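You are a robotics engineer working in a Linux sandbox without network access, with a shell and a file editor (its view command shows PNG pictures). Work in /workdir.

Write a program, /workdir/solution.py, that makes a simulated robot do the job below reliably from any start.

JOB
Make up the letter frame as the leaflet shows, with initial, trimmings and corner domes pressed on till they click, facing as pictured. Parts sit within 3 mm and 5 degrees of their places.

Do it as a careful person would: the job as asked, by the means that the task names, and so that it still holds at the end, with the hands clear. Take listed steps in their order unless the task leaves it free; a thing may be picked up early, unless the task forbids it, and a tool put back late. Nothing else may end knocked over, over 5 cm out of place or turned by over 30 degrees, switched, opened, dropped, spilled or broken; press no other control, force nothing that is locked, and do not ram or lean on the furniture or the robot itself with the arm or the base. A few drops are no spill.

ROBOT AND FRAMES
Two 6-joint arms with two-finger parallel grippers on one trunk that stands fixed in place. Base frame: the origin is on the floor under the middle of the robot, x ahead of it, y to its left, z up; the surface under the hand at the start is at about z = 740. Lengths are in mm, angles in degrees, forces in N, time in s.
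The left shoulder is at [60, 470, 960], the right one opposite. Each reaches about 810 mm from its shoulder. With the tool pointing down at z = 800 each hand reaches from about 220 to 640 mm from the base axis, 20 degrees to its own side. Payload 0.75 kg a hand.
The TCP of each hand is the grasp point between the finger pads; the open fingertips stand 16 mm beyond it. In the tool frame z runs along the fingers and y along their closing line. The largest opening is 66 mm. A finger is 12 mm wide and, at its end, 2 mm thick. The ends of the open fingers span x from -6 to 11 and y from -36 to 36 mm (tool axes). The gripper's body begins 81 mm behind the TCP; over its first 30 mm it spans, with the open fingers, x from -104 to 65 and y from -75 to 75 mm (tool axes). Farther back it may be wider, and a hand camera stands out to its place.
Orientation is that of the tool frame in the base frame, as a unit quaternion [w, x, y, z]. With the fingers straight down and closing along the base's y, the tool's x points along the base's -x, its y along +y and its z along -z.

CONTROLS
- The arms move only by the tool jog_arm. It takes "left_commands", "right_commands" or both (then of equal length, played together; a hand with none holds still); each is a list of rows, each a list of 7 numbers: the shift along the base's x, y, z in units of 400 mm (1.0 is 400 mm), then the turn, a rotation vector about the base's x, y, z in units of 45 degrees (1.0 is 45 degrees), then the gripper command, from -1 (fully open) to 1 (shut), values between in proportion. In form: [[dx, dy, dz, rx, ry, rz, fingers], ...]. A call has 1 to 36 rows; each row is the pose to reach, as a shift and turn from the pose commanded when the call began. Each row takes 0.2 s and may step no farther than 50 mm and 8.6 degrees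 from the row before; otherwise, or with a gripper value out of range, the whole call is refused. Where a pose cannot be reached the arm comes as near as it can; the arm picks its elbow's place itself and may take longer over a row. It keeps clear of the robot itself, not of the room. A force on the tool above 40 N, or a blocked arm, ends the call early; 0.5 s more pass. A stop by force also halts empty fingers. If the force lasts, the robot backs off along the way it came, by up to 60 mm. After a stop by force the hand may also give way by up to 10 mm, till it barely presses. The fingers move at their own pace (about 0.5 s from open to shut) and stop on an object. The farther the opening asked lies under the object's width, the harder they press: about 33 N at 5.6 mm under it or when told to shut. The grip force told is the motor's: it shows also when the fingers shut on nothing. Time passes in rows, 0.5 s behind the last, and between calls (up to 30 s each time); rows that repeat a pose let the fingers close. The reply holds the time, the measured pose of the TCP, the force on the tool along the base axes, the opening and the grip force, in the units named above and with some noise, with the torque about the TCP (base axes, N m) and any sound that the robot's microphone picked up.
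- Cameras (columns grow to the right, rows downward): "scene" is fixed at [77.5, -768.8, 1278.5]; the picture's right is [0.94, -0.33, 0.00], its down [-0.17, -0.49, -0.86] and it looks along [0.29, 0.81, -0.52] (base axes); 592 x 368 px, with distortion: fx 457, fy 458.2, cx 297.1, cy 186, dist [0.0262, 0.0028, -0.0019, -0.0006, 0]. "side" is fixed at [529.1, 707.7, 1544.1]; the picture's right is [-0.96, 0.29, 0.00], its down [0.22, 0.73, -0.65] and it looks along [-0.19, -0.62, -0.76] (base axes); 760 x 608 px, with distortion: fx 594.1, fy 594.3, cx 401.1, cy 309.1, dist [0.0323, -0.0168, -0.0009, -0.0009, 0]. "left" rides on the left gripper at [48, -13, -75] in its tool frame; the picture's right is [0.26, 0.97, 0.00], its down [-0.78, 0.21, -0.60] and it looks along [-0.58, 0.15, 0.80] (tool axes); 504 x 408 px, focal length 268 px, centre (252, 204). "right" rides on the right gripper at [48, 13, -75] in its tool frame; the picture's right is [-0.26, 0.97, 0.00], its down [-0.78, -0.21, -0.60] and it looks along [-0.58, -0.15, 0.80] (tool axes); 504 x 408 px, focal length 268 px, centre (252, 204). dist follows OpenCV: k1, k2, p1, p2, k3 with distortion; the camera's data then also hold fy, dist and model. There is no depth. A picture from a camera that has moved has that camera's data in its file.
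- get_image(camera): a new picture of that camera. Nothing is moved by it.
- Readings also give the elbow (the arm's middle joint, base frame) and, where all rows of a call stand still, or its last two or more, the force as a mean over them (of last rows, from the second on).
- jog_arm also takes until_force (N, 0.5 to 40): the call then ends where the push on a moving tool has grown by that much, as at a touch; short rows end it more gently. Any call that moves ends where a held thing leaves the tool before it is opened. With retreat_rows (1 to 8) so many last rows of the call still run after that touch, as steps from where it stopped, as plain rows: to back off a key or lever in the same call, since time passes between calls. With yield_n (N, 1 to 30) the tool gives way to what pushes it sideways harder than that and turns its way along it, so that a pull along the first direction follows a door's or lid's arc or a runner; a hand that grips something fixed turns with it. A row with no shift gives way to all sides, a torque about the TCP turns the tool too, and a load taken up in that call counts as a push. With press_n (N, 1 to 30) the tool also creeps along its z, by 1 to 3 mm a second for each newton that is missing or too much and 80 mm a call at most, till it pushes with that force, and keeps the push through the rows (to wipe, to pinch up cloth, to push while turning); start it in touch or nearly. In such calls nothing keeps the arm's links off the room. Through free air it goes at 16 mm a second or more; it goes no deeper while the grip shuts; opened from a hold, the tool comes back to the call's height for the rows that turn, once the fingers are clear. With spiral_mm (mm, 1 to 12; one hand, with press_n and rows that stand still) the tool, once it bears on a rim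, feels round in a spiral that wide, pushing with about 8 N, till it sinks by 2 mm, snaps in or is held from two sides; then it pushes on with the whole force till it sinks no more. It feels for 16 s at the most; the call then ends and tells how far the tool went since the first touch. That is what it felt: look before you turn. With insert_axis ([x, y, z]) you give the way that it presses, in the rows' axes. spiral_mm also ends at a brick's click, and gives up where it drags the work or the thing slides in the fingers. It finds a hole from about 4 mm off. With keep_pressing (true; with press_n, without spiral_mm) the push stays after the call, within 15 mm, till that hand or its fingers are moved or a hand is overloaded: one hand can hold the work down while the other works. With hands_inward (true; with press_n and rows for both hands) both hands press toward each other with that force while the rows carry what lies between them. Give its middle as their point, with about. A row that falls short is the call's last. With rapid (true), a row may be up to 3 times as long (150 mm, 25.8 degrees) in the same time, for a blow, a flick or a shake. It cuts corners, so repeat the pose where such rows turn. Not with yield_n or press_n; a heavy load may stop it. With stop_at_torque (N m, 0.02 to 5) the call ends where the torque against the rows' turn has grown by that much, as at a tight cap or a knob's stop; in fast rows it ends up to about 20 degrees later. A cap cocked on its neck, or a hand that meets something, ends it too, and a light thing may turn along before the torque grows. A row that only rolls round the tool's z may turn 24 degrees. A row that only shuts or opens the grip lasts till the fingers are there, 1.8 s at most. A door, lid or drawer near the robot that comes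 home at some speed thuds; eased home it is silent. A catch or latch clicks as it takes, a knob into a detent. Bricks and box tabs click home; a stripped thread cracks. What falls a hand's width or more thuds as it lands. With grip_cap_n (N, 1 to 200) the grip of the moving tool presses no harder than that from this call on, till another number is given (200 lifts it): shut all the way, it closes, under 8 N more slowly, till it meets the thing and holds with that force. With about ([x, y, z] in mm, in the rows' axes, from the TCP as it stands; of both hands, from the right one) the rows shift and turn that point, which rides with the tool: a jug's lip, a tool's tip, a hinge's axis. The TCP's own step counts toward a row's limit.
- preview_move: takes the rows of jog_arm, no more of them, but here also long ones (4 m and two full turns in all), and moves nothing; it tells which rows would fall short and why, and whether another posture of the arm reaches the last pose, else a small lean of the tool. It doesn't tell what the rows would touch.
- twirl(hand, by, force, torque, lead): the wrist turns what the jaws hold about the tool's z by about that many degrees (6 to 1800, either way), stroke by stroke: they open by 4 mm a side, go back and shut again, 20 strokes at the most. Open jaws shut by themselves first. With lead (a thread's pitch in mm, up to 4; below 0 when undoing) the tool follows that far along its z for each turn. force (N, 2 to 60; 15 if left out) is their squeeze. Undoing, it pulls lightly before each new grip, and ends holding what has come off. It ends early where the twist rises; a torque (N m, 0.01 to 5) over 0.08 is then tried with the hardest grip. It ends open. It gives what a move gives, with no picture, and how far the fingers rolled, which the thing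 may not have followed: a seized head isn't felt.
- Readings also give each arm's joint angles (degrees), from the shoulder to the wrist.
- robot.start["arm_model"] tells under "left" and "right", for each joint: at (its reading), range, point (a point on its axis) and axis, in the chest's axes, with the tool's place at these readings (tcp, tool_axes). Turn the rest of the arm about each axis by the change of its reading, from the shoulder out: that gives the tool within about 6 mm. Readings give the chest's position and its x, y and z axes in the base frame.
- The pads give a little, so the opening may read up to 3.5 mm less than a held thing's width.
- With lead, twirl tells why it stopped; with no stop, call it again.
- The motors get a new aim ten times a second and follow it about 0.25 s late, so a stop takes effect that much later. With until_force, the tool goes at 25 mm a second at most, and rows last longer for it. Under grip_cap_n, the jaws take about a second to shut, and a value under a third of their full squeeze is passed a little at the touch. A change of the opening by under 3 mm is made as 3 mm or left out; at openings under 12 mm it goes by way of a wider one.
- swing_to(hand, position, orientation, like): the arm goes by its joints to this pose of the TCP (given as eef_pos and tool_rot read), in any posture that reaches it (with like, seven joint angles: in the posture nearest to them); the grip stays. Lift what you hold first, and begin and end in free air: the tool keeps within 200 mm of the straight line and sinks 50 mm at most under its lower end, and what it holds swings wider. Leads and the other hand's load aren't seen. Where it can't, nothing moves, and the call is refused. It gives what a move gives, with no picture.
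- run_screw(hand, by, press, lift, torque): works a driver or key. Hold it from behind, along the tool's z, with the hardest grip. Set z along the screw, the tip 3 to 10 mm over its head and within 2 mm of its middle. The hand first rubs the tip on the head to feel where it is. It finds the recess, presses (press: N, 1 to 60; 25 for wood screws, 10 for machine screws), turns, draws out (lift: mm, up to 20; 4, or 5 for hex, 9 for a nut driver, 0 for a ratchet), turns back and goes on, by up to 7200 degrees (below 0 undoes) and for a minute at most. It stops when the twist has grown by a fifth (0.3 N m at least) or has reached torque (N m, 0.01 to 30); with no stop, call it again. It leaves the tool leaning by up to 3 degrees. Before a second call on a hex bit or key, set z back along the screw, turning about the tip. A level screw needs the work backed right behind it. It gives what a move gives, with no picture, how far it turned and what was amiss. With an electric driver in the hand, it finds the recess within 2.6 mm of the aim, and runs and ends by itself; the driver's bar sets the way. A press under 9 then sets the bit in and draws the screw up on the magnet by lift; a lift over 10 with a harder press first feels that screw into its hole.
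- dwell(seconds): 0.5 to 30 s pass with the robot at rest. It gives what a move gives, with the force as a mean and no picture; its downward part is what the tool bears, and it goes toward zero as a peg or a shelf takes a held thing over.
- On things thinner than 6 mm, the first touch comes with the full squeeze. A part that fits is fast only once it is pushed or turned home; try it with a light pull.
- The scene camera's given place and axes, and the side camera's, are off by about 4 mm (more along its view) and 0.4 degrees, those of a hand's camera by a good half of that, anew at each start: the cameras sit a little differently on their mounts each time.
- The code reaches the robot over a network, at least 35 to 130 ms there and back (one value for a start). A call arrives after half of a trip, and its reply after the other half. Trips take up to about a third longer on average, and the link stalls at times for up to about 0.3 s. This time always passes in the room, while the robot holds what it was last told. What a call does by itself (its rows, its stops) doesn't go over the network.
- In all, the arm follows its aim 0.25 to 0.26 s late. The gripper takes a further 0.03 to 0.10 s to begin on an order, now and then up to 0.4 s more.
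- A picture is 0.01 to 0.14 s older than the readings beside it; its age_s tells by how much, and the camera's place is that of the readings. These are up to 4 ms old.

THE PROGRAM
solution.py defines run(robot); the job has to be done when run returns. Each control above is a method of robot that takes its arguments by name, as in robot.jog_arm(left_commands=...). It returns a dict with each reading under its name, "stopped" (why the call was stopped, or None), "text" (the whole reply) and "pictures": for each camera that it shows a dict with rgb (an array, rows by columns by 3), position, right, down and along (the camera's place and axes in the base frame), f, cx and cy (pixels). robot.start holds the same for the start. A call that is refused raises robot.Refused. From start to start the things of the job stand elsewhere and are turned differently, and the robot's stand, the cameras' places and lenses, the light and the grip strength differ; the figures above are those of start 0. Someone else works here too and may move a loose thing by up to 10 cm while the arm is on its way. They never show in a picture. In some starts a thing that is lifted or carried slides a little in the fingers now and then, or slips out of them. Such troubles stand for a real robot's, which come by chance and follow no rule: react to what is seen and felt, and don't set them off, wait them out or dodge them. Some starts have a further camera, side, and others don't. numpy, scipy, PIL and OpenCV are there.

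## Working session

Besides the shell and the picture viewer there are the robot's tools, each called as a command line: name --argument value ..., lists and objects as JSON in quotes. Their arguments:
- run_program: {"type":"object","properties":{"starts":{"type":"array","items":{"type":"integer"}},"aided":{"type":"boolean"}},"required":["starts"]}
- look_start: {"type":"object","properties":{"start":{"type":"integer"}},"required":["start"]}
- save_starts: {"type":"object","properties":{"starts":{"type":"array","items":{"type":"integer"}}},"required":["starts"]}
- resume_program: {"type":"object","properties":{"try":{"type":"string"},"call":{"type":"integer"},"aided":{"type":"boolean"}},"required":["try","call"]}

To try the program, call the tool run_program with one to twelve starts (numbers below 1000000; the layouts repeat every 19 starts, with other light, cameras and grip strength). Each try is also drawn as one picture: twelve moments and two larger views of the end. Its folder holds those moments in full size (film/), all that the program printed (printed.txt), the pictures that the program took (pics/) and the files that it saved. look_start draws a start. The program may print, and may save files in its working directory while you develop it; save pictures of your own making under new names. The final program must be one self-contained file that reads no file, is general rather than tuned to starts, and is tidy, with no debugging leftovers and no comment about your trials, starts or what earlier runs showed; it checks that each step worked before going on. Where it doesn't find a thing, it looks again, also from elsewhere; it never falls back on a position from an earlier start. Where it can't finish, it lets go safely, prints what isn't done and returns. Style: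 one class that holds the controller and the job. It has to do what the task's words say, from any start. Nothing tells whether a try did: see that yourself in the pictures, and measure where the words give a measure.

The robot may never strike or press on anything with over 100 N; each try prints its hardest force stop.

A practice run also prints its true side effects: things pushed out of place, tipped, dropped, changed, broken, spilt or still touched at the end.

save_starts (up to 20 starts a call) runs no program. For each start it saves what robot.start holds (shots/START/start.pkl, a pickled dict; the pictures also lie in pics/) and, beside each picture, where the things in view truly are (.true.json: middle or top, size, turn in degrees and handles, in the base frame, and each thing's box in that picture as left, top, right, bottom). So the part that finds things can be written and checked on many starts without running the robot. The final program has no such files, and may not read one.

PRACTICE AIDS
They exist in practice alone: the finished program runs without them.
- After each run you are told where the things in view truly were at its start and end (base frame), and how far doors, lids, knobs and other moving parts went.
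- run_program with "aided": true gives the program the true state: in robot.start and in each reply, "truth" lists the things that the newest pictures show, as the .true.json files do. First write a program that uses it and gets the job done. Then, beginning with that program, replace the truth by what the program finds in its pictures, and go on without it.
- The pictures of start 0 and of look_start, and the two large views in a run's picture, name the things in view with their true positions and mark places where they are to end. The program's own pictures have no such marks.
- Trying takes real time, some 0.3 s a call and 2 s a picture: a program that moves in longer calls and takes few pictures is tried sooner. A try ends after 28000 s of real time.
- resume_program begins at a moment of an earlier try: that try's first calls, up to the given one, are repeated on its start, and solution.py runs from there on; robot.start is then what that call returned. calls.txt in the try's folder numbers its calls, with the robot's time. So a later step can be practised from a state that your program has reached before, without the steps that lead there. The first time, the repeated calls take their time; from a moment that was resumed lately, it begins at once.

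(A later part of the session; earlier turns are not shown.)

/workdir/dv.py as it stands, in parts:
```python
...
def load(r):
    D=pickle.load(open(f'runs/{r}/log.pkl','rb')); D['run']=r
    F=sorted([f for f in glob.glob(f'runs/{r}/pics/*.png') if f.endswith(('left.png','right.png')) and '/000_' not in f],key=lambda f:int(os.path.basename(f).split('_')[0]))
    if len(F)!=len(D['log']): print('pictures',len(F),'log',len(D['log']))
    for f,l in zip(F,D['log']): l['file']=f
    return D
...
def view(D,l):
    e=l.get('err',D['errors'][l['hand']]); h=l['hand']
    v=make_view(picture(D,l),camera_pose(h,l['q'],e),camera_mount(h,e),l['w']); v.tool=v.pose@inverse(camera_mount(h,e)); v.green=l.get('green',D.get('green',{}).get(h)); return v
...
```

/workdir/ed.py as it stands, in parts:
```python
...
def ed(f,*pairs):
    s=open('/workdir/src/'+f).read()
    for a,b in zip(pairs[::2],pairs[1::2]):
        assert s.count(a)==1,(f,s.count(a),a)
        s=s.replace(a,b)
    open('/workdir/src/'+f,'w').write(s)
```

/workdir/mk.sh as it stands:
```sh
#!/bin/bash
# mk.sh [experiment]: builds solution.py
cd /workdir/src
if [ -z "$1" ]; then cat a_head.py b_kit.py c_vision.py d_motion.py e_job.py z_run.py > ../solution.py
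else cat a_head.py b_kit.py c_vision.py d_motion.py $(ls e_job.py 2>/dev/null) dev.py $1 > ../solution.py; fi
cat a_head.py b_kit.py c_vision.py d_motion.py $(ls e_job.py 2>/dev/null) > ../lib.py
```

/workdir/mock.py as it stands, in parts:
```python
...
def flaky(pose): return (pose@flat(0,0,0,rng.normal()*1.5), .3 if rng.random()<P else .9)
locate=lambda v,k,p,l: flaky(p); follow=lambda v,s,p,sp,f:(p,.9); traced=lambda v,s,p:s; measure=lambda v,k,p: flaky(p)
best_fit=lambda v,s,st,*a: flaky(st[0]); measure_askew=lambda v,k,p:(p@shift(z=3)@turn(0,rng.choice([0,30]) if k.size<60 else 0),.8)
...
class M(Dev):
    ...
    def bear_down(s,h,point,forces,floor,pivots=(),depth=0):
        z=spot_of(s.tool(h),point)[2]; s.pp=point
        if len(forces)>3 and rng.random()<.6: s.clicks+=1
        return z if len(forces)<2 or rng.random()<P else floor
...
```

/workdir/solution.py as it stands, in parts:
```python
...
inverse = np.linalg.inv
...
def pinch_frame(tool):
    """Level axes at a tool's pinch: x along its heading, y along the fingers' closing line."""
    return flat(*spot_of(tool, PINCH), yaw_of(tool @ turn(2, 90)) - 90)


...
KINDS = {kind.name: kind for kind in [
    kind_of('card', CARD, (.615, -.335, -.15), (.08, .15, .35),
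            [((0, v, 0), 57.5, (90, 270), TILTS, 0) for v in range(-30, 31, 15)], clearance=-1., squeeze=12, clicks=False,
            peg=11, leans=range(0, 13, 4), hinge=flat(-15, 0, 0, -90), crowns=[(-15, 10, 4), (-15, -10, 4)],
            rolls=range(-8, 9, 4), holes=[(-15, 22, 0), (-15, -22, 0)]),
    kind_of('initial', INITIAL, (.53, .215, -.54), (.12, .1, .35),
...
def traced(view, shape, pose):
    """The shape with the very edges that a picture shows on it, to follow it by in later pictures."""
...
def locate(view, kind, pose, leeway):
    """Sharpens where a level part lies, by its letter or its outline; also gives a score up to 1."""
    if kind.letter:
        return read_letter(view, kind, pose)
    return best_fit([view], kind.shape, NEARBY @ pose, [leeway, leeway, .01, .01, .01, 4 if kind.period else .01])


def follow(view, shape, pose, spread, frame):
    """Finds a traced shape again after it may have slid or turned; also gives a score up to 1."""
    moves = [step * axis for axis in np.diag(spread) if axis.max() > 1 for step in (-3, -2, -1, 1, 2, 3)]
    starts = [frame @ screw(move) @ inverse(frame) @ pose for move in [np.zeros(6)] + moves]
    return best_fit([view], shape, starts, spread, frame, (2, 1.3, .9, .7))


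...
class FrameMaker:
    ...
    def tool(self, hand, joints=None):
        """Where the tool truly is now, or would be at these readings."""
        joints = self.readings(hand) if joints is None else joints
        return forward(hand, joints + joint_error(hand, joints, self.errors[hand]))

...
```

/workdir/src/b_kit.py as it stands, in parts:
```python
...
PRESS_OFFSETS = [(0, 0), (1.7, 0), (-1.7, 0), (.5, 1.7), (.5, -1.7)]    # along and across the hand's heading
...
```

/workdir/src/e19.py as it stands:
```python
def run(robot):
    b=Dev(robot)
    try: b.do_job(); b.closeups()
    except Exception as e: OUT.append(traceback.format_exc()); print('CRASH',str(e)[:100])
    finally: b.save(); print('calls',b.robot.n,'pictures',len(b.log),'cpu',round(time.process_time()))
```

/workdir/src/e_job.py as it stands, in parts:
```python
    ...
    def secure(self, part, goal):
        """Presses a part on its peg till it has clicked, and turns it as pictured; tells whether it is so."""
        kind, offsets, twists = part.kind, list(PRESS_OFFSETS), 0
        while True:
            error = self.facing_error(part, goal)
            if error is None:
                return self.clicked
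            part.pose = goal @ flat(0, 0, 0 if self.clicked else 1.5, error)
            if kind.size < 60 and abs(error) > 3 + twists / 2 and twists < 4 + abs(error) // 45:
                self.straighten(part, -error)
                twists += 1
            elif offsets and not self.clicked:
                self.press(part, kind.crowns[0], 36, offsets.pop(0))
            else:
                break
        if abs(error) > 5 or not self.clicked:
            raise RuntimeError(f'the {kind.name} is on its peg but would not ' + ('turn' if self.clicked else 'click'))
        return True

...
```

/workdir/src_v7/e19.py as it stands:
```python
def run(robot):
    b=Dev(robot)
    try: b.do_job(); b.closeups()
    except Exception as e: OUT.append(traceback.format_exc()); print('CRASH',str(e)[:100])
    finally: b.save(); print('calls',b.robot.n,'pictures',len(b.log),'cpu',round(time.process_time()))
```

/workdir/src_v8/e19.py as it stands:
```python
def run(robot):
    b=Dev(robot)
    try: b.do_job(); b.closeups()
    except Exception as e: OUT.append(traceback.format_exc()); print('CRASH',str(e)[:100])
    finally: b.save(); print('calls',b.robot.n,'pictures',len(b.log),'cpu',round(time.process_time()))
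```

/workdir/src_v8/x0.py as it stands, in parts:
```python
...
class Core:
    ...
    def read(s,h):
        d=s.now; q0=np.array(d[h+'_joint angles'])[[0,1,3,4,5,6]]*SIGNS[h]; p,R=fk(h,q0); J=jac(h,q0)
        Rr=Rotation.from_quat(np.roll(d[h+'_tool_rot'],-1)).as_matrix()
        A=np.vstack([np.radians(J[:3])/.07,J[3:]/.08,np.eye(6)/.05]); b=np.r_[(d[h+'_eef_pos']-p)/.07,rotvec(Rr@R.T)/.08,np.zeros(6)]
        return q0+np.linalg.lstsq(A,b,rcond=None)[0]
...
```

```bash
cd /workdir; python3 - <<'E'
from ed import ed
import re
s=open('mock.py').read()
s=s.replace('s.clicks+=1','s.clicked=True').replace('traced=lambda v,s,p:s','traced=lambda v,t,s,p:s')
open('mock.py','w').write(s)
ed('e_job.py',"kind, offsets, twists = part.kind, list(PRESS_OFFSETS), 0","kind, offsets, twists = part.kind, 2 * PRESS_OFFSETS, 0")
E
./mk.sh e19.py; timeout 500 python3 mock.py 11 2 .15 | tail -8; tail -5 mock.txt; cat src/c_vision.py
```

```text
x
The frame is made up.
1 felt 6.20 0.30 [0.0 0.0]
1 hover 0.90 [0.0 0.0] 0.00 0.00 15
1 at [1.5 0.0 4.5]
1 set 0.00 0.00 -1.50 True
1 placed 0.90 [0.0 0.0 0.0] 2.71
# ---------------------------------------------------------------- pictures

def make_view(picture, pose=None, mount=None, opening=None):
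    """A picture with its camera; for a hand camera, also where the fingers hide the scene."""
    if pose is None:
        pose = shift(*picture['position'])
        pose[:3, :3] = np.array([picture[axis] for axis in ('right', 'down', 'along')]).T
    light = cv2.GaussianBlur(np.float32(picture['rgb'] / 255) ** 2.2, (0, 0), .6)
    view = Record(light=light, image=255 * light ** (1 / 2.2), pose=pose, focal=picture['f'],
                  centre=np.array([picture['cx'], picture['cy']]) - .5,
                  clear=np.zeros(light.shape[:2], np.uint8))
    view.clear[2:-2, 2:-2] = 1
    if mount is not None:
        mounted = Record(**{**vars(view), 'pose': mount})
        for piece, side in product(FINGER_IN_VIEW, (1, -1)):
            hull = cv2.convexHull(np.int32(project(mounted, (piece + [0, opening / 2, 0]) * [1, side, 1]).round()))
            cv2.fillConvexPoly(view.clear, hull, 0)
            cv2.polylines(view.clear, [hull], True, 0, 5)
    return view


def project(view, points):
    local = (points - view.pose[..., None, :3, 3]) @ view.pose[..., :3, :3]
    return local[..., :2] / np.maximum(local[..., 2:], 2) * view.focal + view.centre


def on_plane(view, pixels, height):
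    rays = np.c_[(pixels - view.centre) / view.focal, np.ones(len(pixels))] @ view.pose[:3, :3].T
    return view.pose[:3, 3] + rays * (height - view.pose[2, 3]) / np.minimum(rays[:, 2:], -1e-3)


def sample(image, pixels):
    pixels = np.float32(pixels)
    if pixels.size == 0:
        return np.zeros(pixels.shape[:-1] + image.shape[2:], image.dtype)
    values = cv2.remap(image, pixels[None] if pixels.ndim == 2 else pixels, None, cv2.INTER_LINEAR)
    return values[0] if pixels.ndim == 2 else values


def overhead(view, corner, cells, pitch):
    """The picture laid on a level plane, rows along x and columns along y, and what shows of it."""
    grid = np.moveaxis(np.mgrid[:cells[0], :cells[1], :1][..., 0], 0, -1) * pitch + corner
    pixels = project(view, grid)
    return sample(view.image, pixels), sample(view.clear, pixels) > 0


def greenness(image):
    """Hardly changed by shade, or by warm or cool light."""
    return np.log(image + 4) @ [-1, 2, -1]


def board_in(view):
    """Pose of the green patch that is most like the board in size, and how far off that size is."""
    corner, pitch = np.array([200, -450, BOARD_TOP]), 3.
    image, shown = overhead(view, corner, (200, 300), pitch)
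    green = cv2.morphologyEx(np.uint8((greenness(image) > .4) & shown), cv2.MORPH_OPEN, np.ones((3, 3)))
    best = (np.inf, None)
    for outline in cv2.findContours(green, cv2.RETR_EXTERNAL, cv2.CHAIN_APPROX_NONE)[0]:
        middle, size, angle = cv2.minAreaRect(outline[:, 0, ::-1].astype(np.float32))
        misfit = abs(np.sort(size)[::-1] * pitch / BOARD_SIZE - 1).sum()
        misfit += abs(cv2.contourArea(outline) * pitch ** 2 / np.prod(BOARD_SIZE) - 1)
        if misfit < best[0]:
            x, y = corner[:2] + np.array(middle) * pitch
            best = (misfit, flat(x, y, BOARD_TOP, wrapped(angle, 90) - 90))
    return best


def peg_spots(view):
    """Middles of the small wooden spots that lie wholly on green."""
    red = np.log((view.image[..., 0] + 4) / (view.image[..., 1] + 4))
    around = (cv2.medianBlur(np.uint8(np.clip(128 + 200 * red, 0, 255)), 31) - 128.) / 200
    green = greenness(view.image) > .35
    count, labels, boxes, _ = cv2.connectedComponentsWithStats(np.uint8(red - around > .17))
    spots = []
    for label, (x, y, width, height, area) in enumerate(boxes):
        box = np.s_[y - 3:y + height + 3, x - 3:x + width + 3]
        if not (10 < area < 500 and area > .4 * width * height and min(x, y) >= 3
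                and view.clear[box].all()):
            continue
        spot = np.uint8(labels[box] == label)
        near, inner, outer = (cv2.dilate(spot, np.ones((size, size))) for size in (3, 5, 7))
        ring = outer > inner
        low, high = np.median(red[box][ring]), np.percentile(red[box][spot > 0], 70)
        if green[box][ring].mean() > .95 and red[box][ring].max() < low + .6 * (high - low):
            weight = np.clip(((red[box] - low) / (high - low) - .2) / .6, 0, 1) * near
            spots.append((np.mgrid[box] * weight).sum((1, 2))[::-1] / weight.sum())
    return np.array(spots).reshape(-1, 2)


def match_pegs(view, board, doubt):
    """Pairs the spots with the pegs by their pattern; gives peg numbers and pixels."""
    pixels = peg_spots(view)
    seen = on_plane(view, pixels, board[2, 3] + 4)[:, :2] @ [1, 1j]
    known = moved(board, PEGS)[:, :2] @ [1, 1j]
    pairs = np.argwhere(abs(seen[:, None] - known) < doubt)
    best, numbers, good = 0, np.zeros(len(seen), int), np.zeros(len(seen), bool)
    for (i, a), (j, b) in product(pairs, pairs):
        scale = (known[a] - known[b]) / (seen[i] - seen[j]) if i < j else 0
        if abs(scale - 1) < .3:
            gaps = abs((known[a] + scale * (seen - seen[i]))[:, None] - known)
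            score = np.maximum(0, 1 - gaps.min(1) / 8).sum()
            if score > best:
                best, numbers, good = score, gaps.argmin(1), gaps.min(1) < 8
    return numbers[good], pixels[good]



def outlines(view, shape, pose):
    """Closed loops of model points that together bound a shape's silhouette."""
    hulls = [cv2.convexHull(np.float32(project(view, moved(pose, solid))), returnPoints=False)[:, 0]
             for solid in shape.solids]
    return [solid[hull] for solid, hull in zip(shape.solids, hulls)] + shape.sheets


def silhouette(view, shape, pose):
    mask = np.zeros_like(view.clear)
    for loop in outlines(view, shape, pose):
        cv2.fillPoly(mask, [np.int32(16 * project(view, moved(pose, loop)))], 1, shift=4)
    return mask


def contour(view, shape, pose):
    """Model points where the picture should have an edge, and the edges' normals there."""
    if shape.edges is not None:
        shown = sample(view.clear, project(view, moved(pose, shape.edges[:, :3]))) > 0
        return np.hsplit(shape.edges[shown], [3])
    mask, bounds, result = silhouette(view, shape, pose), outlines(view, shape, pose), []
    for number, loop in enumerate(bounds + shape.marks + outlines(view, shape_of(shape.tops), pose)):
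        loop = np.vstack([loop, loop[0]])
        way = np.r_[0, np.cumsum(norm(np.diff(loop, axis=0), axis=1))]
        stations = np.linspace(0, way[-1], int(way[-1]) + 2)
        points = np.stack([np.interp(stations, way, column) for column in loop.T], -1)
        tangents = np.diff(project(view, moved(pose, points)), axis=0)
        normals = tangents[:, ::-1] * [1, -1] / (norm(tangents, axis=1, keepdims=True) + 1e-9)
        points = np.stack([np.interp(stations[1:] - stations[1] / 2, way, column) for column in loop.T], -1)
        pixels = project(view, moved(pose, points))
        inner = sample(mask, pixels + 1.8 * normals) & sample(mask, pixels - 1.8 * normals)
        shown = (sample(view.clear, pixels) > 0) & ((inner == 0) | (number >= len(bounds)))
        result.append(np.c_[points, normals][shown])
    return np.hsplit(np.vstack(result), [3])


def colour_change(ratios):
    """Size of a relative change, in which hue counts for more than shade."""
    shade = ratios.mean(-1)
    return np.hypot(shade, 3 * norm(ratios - shade[..., None], axis=-1))


def edges_across(view, pixels, normals, reach):
    """Places and weights of the changes of colour along the normals through some pixels."""
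    offsets = np.arange(-reach - 1, reach + 1.1, .5)
    line = pixels[:, None] + normals[:, None] * offsets[:, None]
    beside = .8 * normals[:, None, ::-1] * [1, -1]
    profile = sample(view.light, line + beside) + sample(view.light, line - beside)
    change = profile[:, 2:] - profile[:, :-2]
    strength = colour_change(change / (profile.mean(1, keepdims=True) + .01))
    contrast = colour_change(change / (profile[:, 2:] + profile[:, :-2] + .02))
    before, here, after = strength[:, :-2], strength[:, 1:-1], strength[:, 2:]
    peak = (here >= before) & (here > after) & (sample(view.clear, line)[:, 2:-2] > 0)
    places = offsets[2:-2] + peak * .25 * (after - before) / (2 * here - before - after + 1e-9)
    return places, peak * (contrast ** 2 / (contrast ** 2 + .1 ** 2))[:, 1:-1]


def traced(view, twin, shape, pose):
    """The shape with the very edges that two pictures from one place both show on it, to follow it by."""
    shades = np.log(view.image + 10)
    slopes = np.stack([cv2.Sobel(shades, -1, 1, 0), cv2.Sobel(shades, -1, 0, 1)], -1)
    slopes = np.take_along_axis(slopes, norm(slopes, axis=-1).argmax(-1)[..., None, None], 2)[:, :, 0]
    edges = cv2.Canny(*np.int16(100 * np.moveaxis(slopes, -1, 0)), 20, 35, L2gradient=True)
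    rows, columns = np.nonzero(edges * view.clear * cv2.dilate(silhouette(view, shape, pose), np.ones((5, 5))))
    normals = slopes[rows, columns] / norm(slopes[rows, columns], axis=1, keepdims=True)
    pixels = np.c_[columns, rows]
    places, weights = edges_across(twin, pixels, normals, 2)
    weights = weights * (abs(places) < 1)
    pixels = pixels + normals * ((places * weights).sum(1) / (weights.sum(1) + 1e-6))[:, None]
    camera = inverse(pose) @ view.pose
    rays = np.c_[(pixels - view.centre) / view.focal, np.ones(len(pixels))] @ camera[:3, :3].T
    depths = []
    for piece in shape.solids + shape.sheets:
        planes = ConvexHull(np.vstack([piece, piece - [0, 0, .5]])).equations
        rates = rays @ planes[:, :3].T
        crossings = -(planes @ camera[:, 3]) / (rates + 1e-9)
        entry, leaving = np.where(rates < 0, crossings, 0).max(1), np.where(rates > 0, crossings, 1e4).min(1)
        depths.append(np.minimum(entry, (entry + leaving) / 2) + 1e4 * np.maximum(np.ceil(entry - leaving), 0))
    points = camera[:3, 3] + rays * (np.min(depths, 0) % 1e4)[:, None]
    return Record(**{**vars(shape), 'dotted': False, 'edges': np.c_[points, normals][weights.sum(1) > .5]})


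def without_dots(view, pose):
    """The view with the small bright dots taken off a thing that lies at this pose."""
    size = int(4.5 * view.focal / max(norm((view.pose - pose)[:3, 3]), 50)) | 1
    disc = cv2.getStructuringElement(cv2.MORPH_ELLIPSE, (size, size))
    return Record(**{**vars(view), 'light': cv2.morphologyEx(view.light, cv2.MORPH_OPEN, disc)})


def fit_outline(views, shape, pose, spread, frame=None, blurs=(4, 3, 2, 1.3, .9, .7)):
    """Moves a shape onto the edges in some pictures; gives its pose and the share of its outline found.

    The spread tells how far it may shift and turn along the axes of a frame, or along its own.
    """
    frame = pose if frame is None else frame
    views = [without_dots(view, pose) for view in views] if shape.dotted else views
    relative, step, spread = inverse(frame) @ pose, np.zeros(6), np.array(spread, float)
    for blur in blurs:
        poses, found = np.array([frame @ screw(step + probe) @ relative for probe in .1 * np.eye(7, 6, -1)]), []
        for view in views:
            points, normals = contour(view, shape, poses[0])
            if len(points) < 12:
                return pose, 0.
            pixels = project(view, moved(poses, points))
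            found.append((((pixels[1:] - pixels[0]) * normals).sum(-1).T / .1 * spread,
                          *edges_across(view, pixels[0], normals, np.ceil(2.5 * blur))))
        rates, places, weights = map(np.vstack, zip(*found))
        change = np.zeros(6)
        for _ in range(3):
            likely = weights * np.exp(-.5 * ((places - (rates @ change)[:, None]) / blur) ** 2)
            trust = 3 / (1 + len(rates) / 100) / (likely.sum(1) + .15)
            change = np.linalg.solve(rates.T * (trust * likely.sum(1)) @ rates + np.eye(6),
                                     rates.T @ (trust * (likely * places).sum(1)) - step / spread)
        step = step + change * spread
    return frame @ screw(step) @ relative, likely.max(1).mean()


def fingertips_in(views, mount):
    """Pixels of both open fingertips, from pictures in which only the dark fingers stay the same."""
    still = np.percentile([view.light[..., 1] for view in views], 80, 0)
    mounted, pixels = Record(**{**vars(views[0]), 'pose': mount}), []
    for side, tip in zip((1, -1), OPEN_TIPS):
        blade = shape_of([finger_points(FULL_OPENING, side)[:-12]])
        guess = project(mounted, tip[None])[0]
        mounted.clear = cv2.circle(np.zeros_like(mounted.clear), np.int32(guess), 30, 1, -1)
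        bright = np.median(still[mounted.clear > silhouette(mounted, blade, np.eye(4))])
        mounted.light = np.float32(np.clip(still / bright, .3, .75))[..., None].repeat(3, -1)
        pose, score = fit_outline([mounted], blade, np.eye(4), [9, 9, .01, .01, .01, .01], shift(*tip),
                                  (6, 4, 3, 2, 2, 1.3, .9, .7))
        pixels.append(project(mounted, moved(pose, tip[None]))[0] if score > .5 else guess)
    return np.array(pixels)


def tints_of(image, green):
    """Red and blue against green, and brightness, each set against the board's colour."""
    return (np.log(image + 4) - np.log(green + 4)) @ np.array([[1, 0, 0], [-1, -1, 1], [0, 1, 0]])


def balanced(tints, shown):
    """Takes out a picture's own exposure and cast, going by the board, table and tray in it."""
    gaps = (tints[shown][::7, None] - BACKGROUNDS).reshape(-1, 3)
    gaps = gaps[norm(gaps * [1, 1, .12], axis=1) < .07]
    return tints - np.median(gaps, 0) if len(gaps) > 50 else tints


def likeness(tints, kind):
    return np.exp(-.5 * (((tints - kind.tint) / kind.leeway) ** 2).sum(-1))


def mosaic(views, corner, cells, pitch, aside=0):
    """Tints of the table from above, each cell from the view that stands most nearly so far aside of it."""
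    best, tints = np.zeros(cells), np.full((*cells, 3), 9.)
    grid = np.moveaxis(np.mgrid[:cells[0], :cells[1]], 0, -1) * pitch + corner
    for view in views:
        image, shown = overhead(view, np.r_[corner, BOARD_TOP + 6], cells, pitch)
        height = view.pose[2, 3] - BOARD_TOP
        quality = shown * height / (height ** 2 + (norm(grid - view.pose[:2, 3], axis=-1) - aside) ** 2)
        tints[quality > best] = balanced(tints_of(image, view.green), shown)[quality > best]
        best = np.maximum(best, quality)
    return Record(tints=tints, corner=corner, pitch=pitch, grid=grid, free=np.zeros(cells, np.float32))


def paint(chart, corner, pitch, shape, pose, value=None):
    """Draws a shape from above on a chart of the table, with a value or else with its height."""
    pieces = [moved(pose, piece) for piece in shape.solids + shape.sheets]
    for number in np.argsort([piece[:, 2].max() for piece in pieces]):
        cells = np.int32(16 * (pieces[number][:, 1::-1] - corner[::-1]) / pitch)
        outline = cv2.convexHull(cells) if number < len(shape.solids) else cells
        cv2.fillPoly(chart, [outline], pieces[number][:, 2].max() if value is None else value, shift=4)


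def best_match(chart, kind, prior=1.):
    """Where a patch of a kind's colour and outline stands out most: its score, x, y and yaw."""
    like = np.float32(np.minimum(1.4 * likeness(chart.tints, kind), 1)) * chart.free
    half, best = int((kind.size / 2 + 12) / chart.pitch), (-1, 0, 0, 0)
    all_round = kind.grips and kind.grips[0][2] is ALL_ROUND
    for yaw in [0] if all_round else np.arange(0, kind.period, min(20, 600 / kind.size)):
        inside = np.zeros((2 * half + 1,) * 2, np.uint8)
        paint(inside, np.full(2, -half * chart.pitch), chart.pitch, kind.shape, turn(2, yaw), 1)
        distance = cv2.distanceTransform(1 - inside, cv2.DIST_L2, 3) * chart.pitch
        ring = (distance > 3) & (distance < 10)
        scores = cv2.filter2D(like, -1, inside / inside.sum() - ring / ring.sum(), borderType=cv2.BORDER_CONSTANT)
        scores = scores * prior
        cell = np.unravel_index(scores.argmax(), scores.shape)
        best = max(best, (scores[cell], *(chart.corner + chart.pitch * np.array(cell)), yaw))
    return best


def strike_out(chart, part):
    """Takes a known part off a chart; of a large one only its own colour, since others may lie on it."""
    taken = np.zeros_like(chart.free)
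    paint(taken, chart.corner, chart.pitch, part.kind.shape, part.pose, 1)
    if part.done and part.kind.size > 60:
        taken *= cv2.morphologyEx(np.float32(likeness(chart.tints, part.kind) > .1), cv2.MORPH_OPEN, np.ones((3, 3)))
        chart.free *= 1 - cv2.dilate(taken, np.ones((3, 3)))
    else:
        chart.free *= 1 - cv2.dilate(taken, np.ones((5, 5)))


def read_letter(view, kind, pose):
    """Shifts and turns a bead's pose so that it lies under its letter; also gives a score up to 1."""
    rows, columns = np.mgrid[-44:45, -44:45] / 4
    face = np.stack([columns, -rows, np.full_like(rows, BEAD_TOP)], -1)
    shades = np.log(sample(view.image, project(view, moved(pose, face))).sum(-1) + 10)
    ink = cv2.morphologyEx(shades, cv2.MORPH_BLACKHAT, cv2.getStructuringElement(cv2.MORPH_ELLIPSE, (13, 13)))
    best = (-1, 0, 0, 0)
    for yaw in range(360):
        warp = cv2.getRotationMatrix2D((10, 11), yaw, 2) + [[0, 0, 16], [0, 0, 15]]
        template = cv2.warpAffine(LETTERS[kind.letter], warp, (53, 53))
        _, match, _, (column, row) = cv2.minMaxLoc(cv2.matchTemplate(ink, template, cv2.TM_CCOEFF_NORMED))
        best = max(best, (match, (column - 18) / 4, (18 - row) / 4, yaw))
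    match, u, v, yaw = best
    return pose @ flat(u, v, 0, yaw), 3 * match - 2


def best_fit(views, shape, starts, *arguments):
    return max((fit_outline(views, shape, start, *arguments) for start in starts), key=lambda fit: fit[1])


def locate(view, kind, pose, leeway):
    """Sharpens where a level part lies, by its letter or its outline; also gives a score up to 1."""
    if kind.letter:
        return read_letter(view, kind, pose)
    return best_fit([view], kind.shape, NEARBY @ pose, [leeway, leeway, .01, .01, .01, 4 if kind.period else .01])


def follow(view, shape, pose, spread, frame):
    """Finds a traced shape again after it may have slid or turned; also gives a score up to 1."""
    moves = [step * axis for axis in np.diag(spread) if axis.max() > 1 for step in (-3, -2, -1, 1, 2, 3)]
    starts = [frame @ screw(move) @ inverse(frame) @ pose for move in [np.zeros(6)] + moves]
    return best_fit([view], shape, starts, spread, frame, (2, 1.3, .9, .7))


def measure(view, kind, pose):
    """Fits a level part whose place is known roughly and whose facing may be unknown."""
    yaws = np.arange(0, 360, 18 if kind.period and not kind.letter else 360)
    starts = pose @ (turn(2, yaws) if kind.size < 150 else shift(np.arange(-50, 51, 10)))

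    def fitted(start):
        found, score = fit_outline([view], kind.shape, start, [5, 5, 1, .3, .3, 12])
        return flat(*found[:2, 3], start[2, 3], yaw_of(found)), score

    fits = sorted(map(fitted, starts), key=lambda fit: -fit[1])
    fits += [fitted(start) for found, _ in fits[:3] for start in shift([3, -3, 0, 0], [0, 0, 3, -3]) @ found]
    pose, score = max(fits, key=lambda fit: fit[1])
    return read_letter(view, kind, pose) if kind.letter else (pose, score)


def measure_askew(views, kind, pose):
    """Fits a part that may lie at any slope to several pictures, starting from its best level pose."""
    middle = shift(z=kind.corners[:, 2].max() / 2)
    slopes = (20, 40, 65, 90, 125, 180) if kind.size < 60 else (6, 14)
    tips = [np.eye(4)] + [turn(2, way) @ turn(0, slope) @ turn(2, -way) for slope in slopes for way in range(0, 360, 45)]
    ray = (views[0].pose - pose)[:3, 3]
    starts = [shift(*lift * ray / ray[2]) @ pose @ middle @ tip @ inverse(middle) for tip in tips for lift in (0, 7)]
    if kind.size > 150:
        starts += [pose @ shift(along, across, 4) @ middle @ turn(0, roll) @ inverse(middle)
                   for along, across, roll in product(range(-45, 46, 9), (-5, 5), (-90, -40, 0, 40, 90))]
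    spread = [5, 5, 5] + [min(15, 500 / kind.size)] * 3
    rough = sorted((fit_outline(views, kind.shape, start, spread, start @ middle, (4, 3, 2)) for start in starts),
                   key=lambda fit: -fit[1])
    return best_fit(views, kind.shape, [found for found, _ in rough[:8]], spread)
```

```bash
cd /workdir; ./mk.sh e19.py; cat t115.py | head -40; sed -n 1,30p t106.py
```

```text
from t106 import *
ims=[]
for r,n in (('035_start192',177),('035_start191',187),('035_start203',184)):
    D=load(r); i=[k for k,x in enumerate(D['log']) if x['n']==n][0]; l0,l1=D['log'][i-1],D['log'][i]; v0,v1=view(D,l0),view(D,l1); K=KINDS['card']
    pose,s=locate(v0,K,l0['parts'][0][1],3); E=traced(v0,K.shape,pose); c=v1.tool@inverse(v0.tool)@pose
    g,s1=follow(v1,E,c,[1.05,.7,.7,.01,.01,3],pinch_frame(v1.tool)); print(r,s,len(E.edges),s1,locate(v1,K,pose,2)[1])
    ims+=[draw(v0,E,pose,330,1.4),draw(v1,E,g,330,1.4)]
cv2.imwrite('v.png',mont(ims[::2]+ims[1::2],3))
from dv import *
D=load('033_start118'); l=[x for x in D['log'] if x['n']>290][0]
def state(D,l):
    b=FrameMaker.__new__(FrameMaker); b.board=D['board']; b.errors=D['errors']; b.tray=l['tray']; b.riser=l['riser']; b.held=None
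    b.parts=[Record(kind=KINDS[n],pose=p,done=d,askew=False,regrips=0,bad_grips=[],suspect=False) for n,p,d in l['parts']]
    b.right_limit=moved(b.tray,TRAY_RIM.solids[0])[:,1].min()-10; return b
if __name__=='__main__':
    b=state(D,l); p=b.parts[0]; p.askew=True; print(p.pose)
    t=time.time(); m=b.plan(p,flat(*STEPS[0][1:])); print(m.cost,m.hand,m.grip.round(2),m.rest,time.time()-t)
    W=moved(p.pose@m.grip,np.vstack([finger_points(66,s)[:6] for s in (1,-1)])); print(W[:,2]-b.board[2,3]); print(moved(inverse(p.pose),W)[:,2])
```

```bash
cd /workdir; cat > t118.py <<'E'
from t106 import *
for r,n in (('035_start192',177),('035_start191',187),('035_start203',184)):
    D=load(r); i=[k for k,x in enumerate(D['log']) if x['n']==n][0]; l0,l1=D['log'][i-1],D['log'][i]; v0,v1=view(D,l0),view(D,l1); K=KINDS['card']
    pose,s=locate(v0,K,l0['parts'][0][1],3); E=traced(v0,v0,K.shape,pose); c=v1.tool@inverse(v0.tool)@pose
    g,s1=follow(v1,E,c,[1.05,.7,.7,.01,.01,3],pinch_frame(v1.tool)); print(r,s,len(E.edges),s1,locate(v1,K,pose,2)[1])
E
python3 t118.py; grep -c . solution.py; python3 -m pyflakes solution.py 2>/dev/null | head
```

```text
035_start192 0.8007419965322405 1877 0.3572406062226583 0.751870800787292
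035_start191 0.7809297105805642 1670 0.4943300915734325 0.8334179385431971
035_start203 0.8031370524753741 628 0.8493062746928401 0.7915732628311566
1648
```

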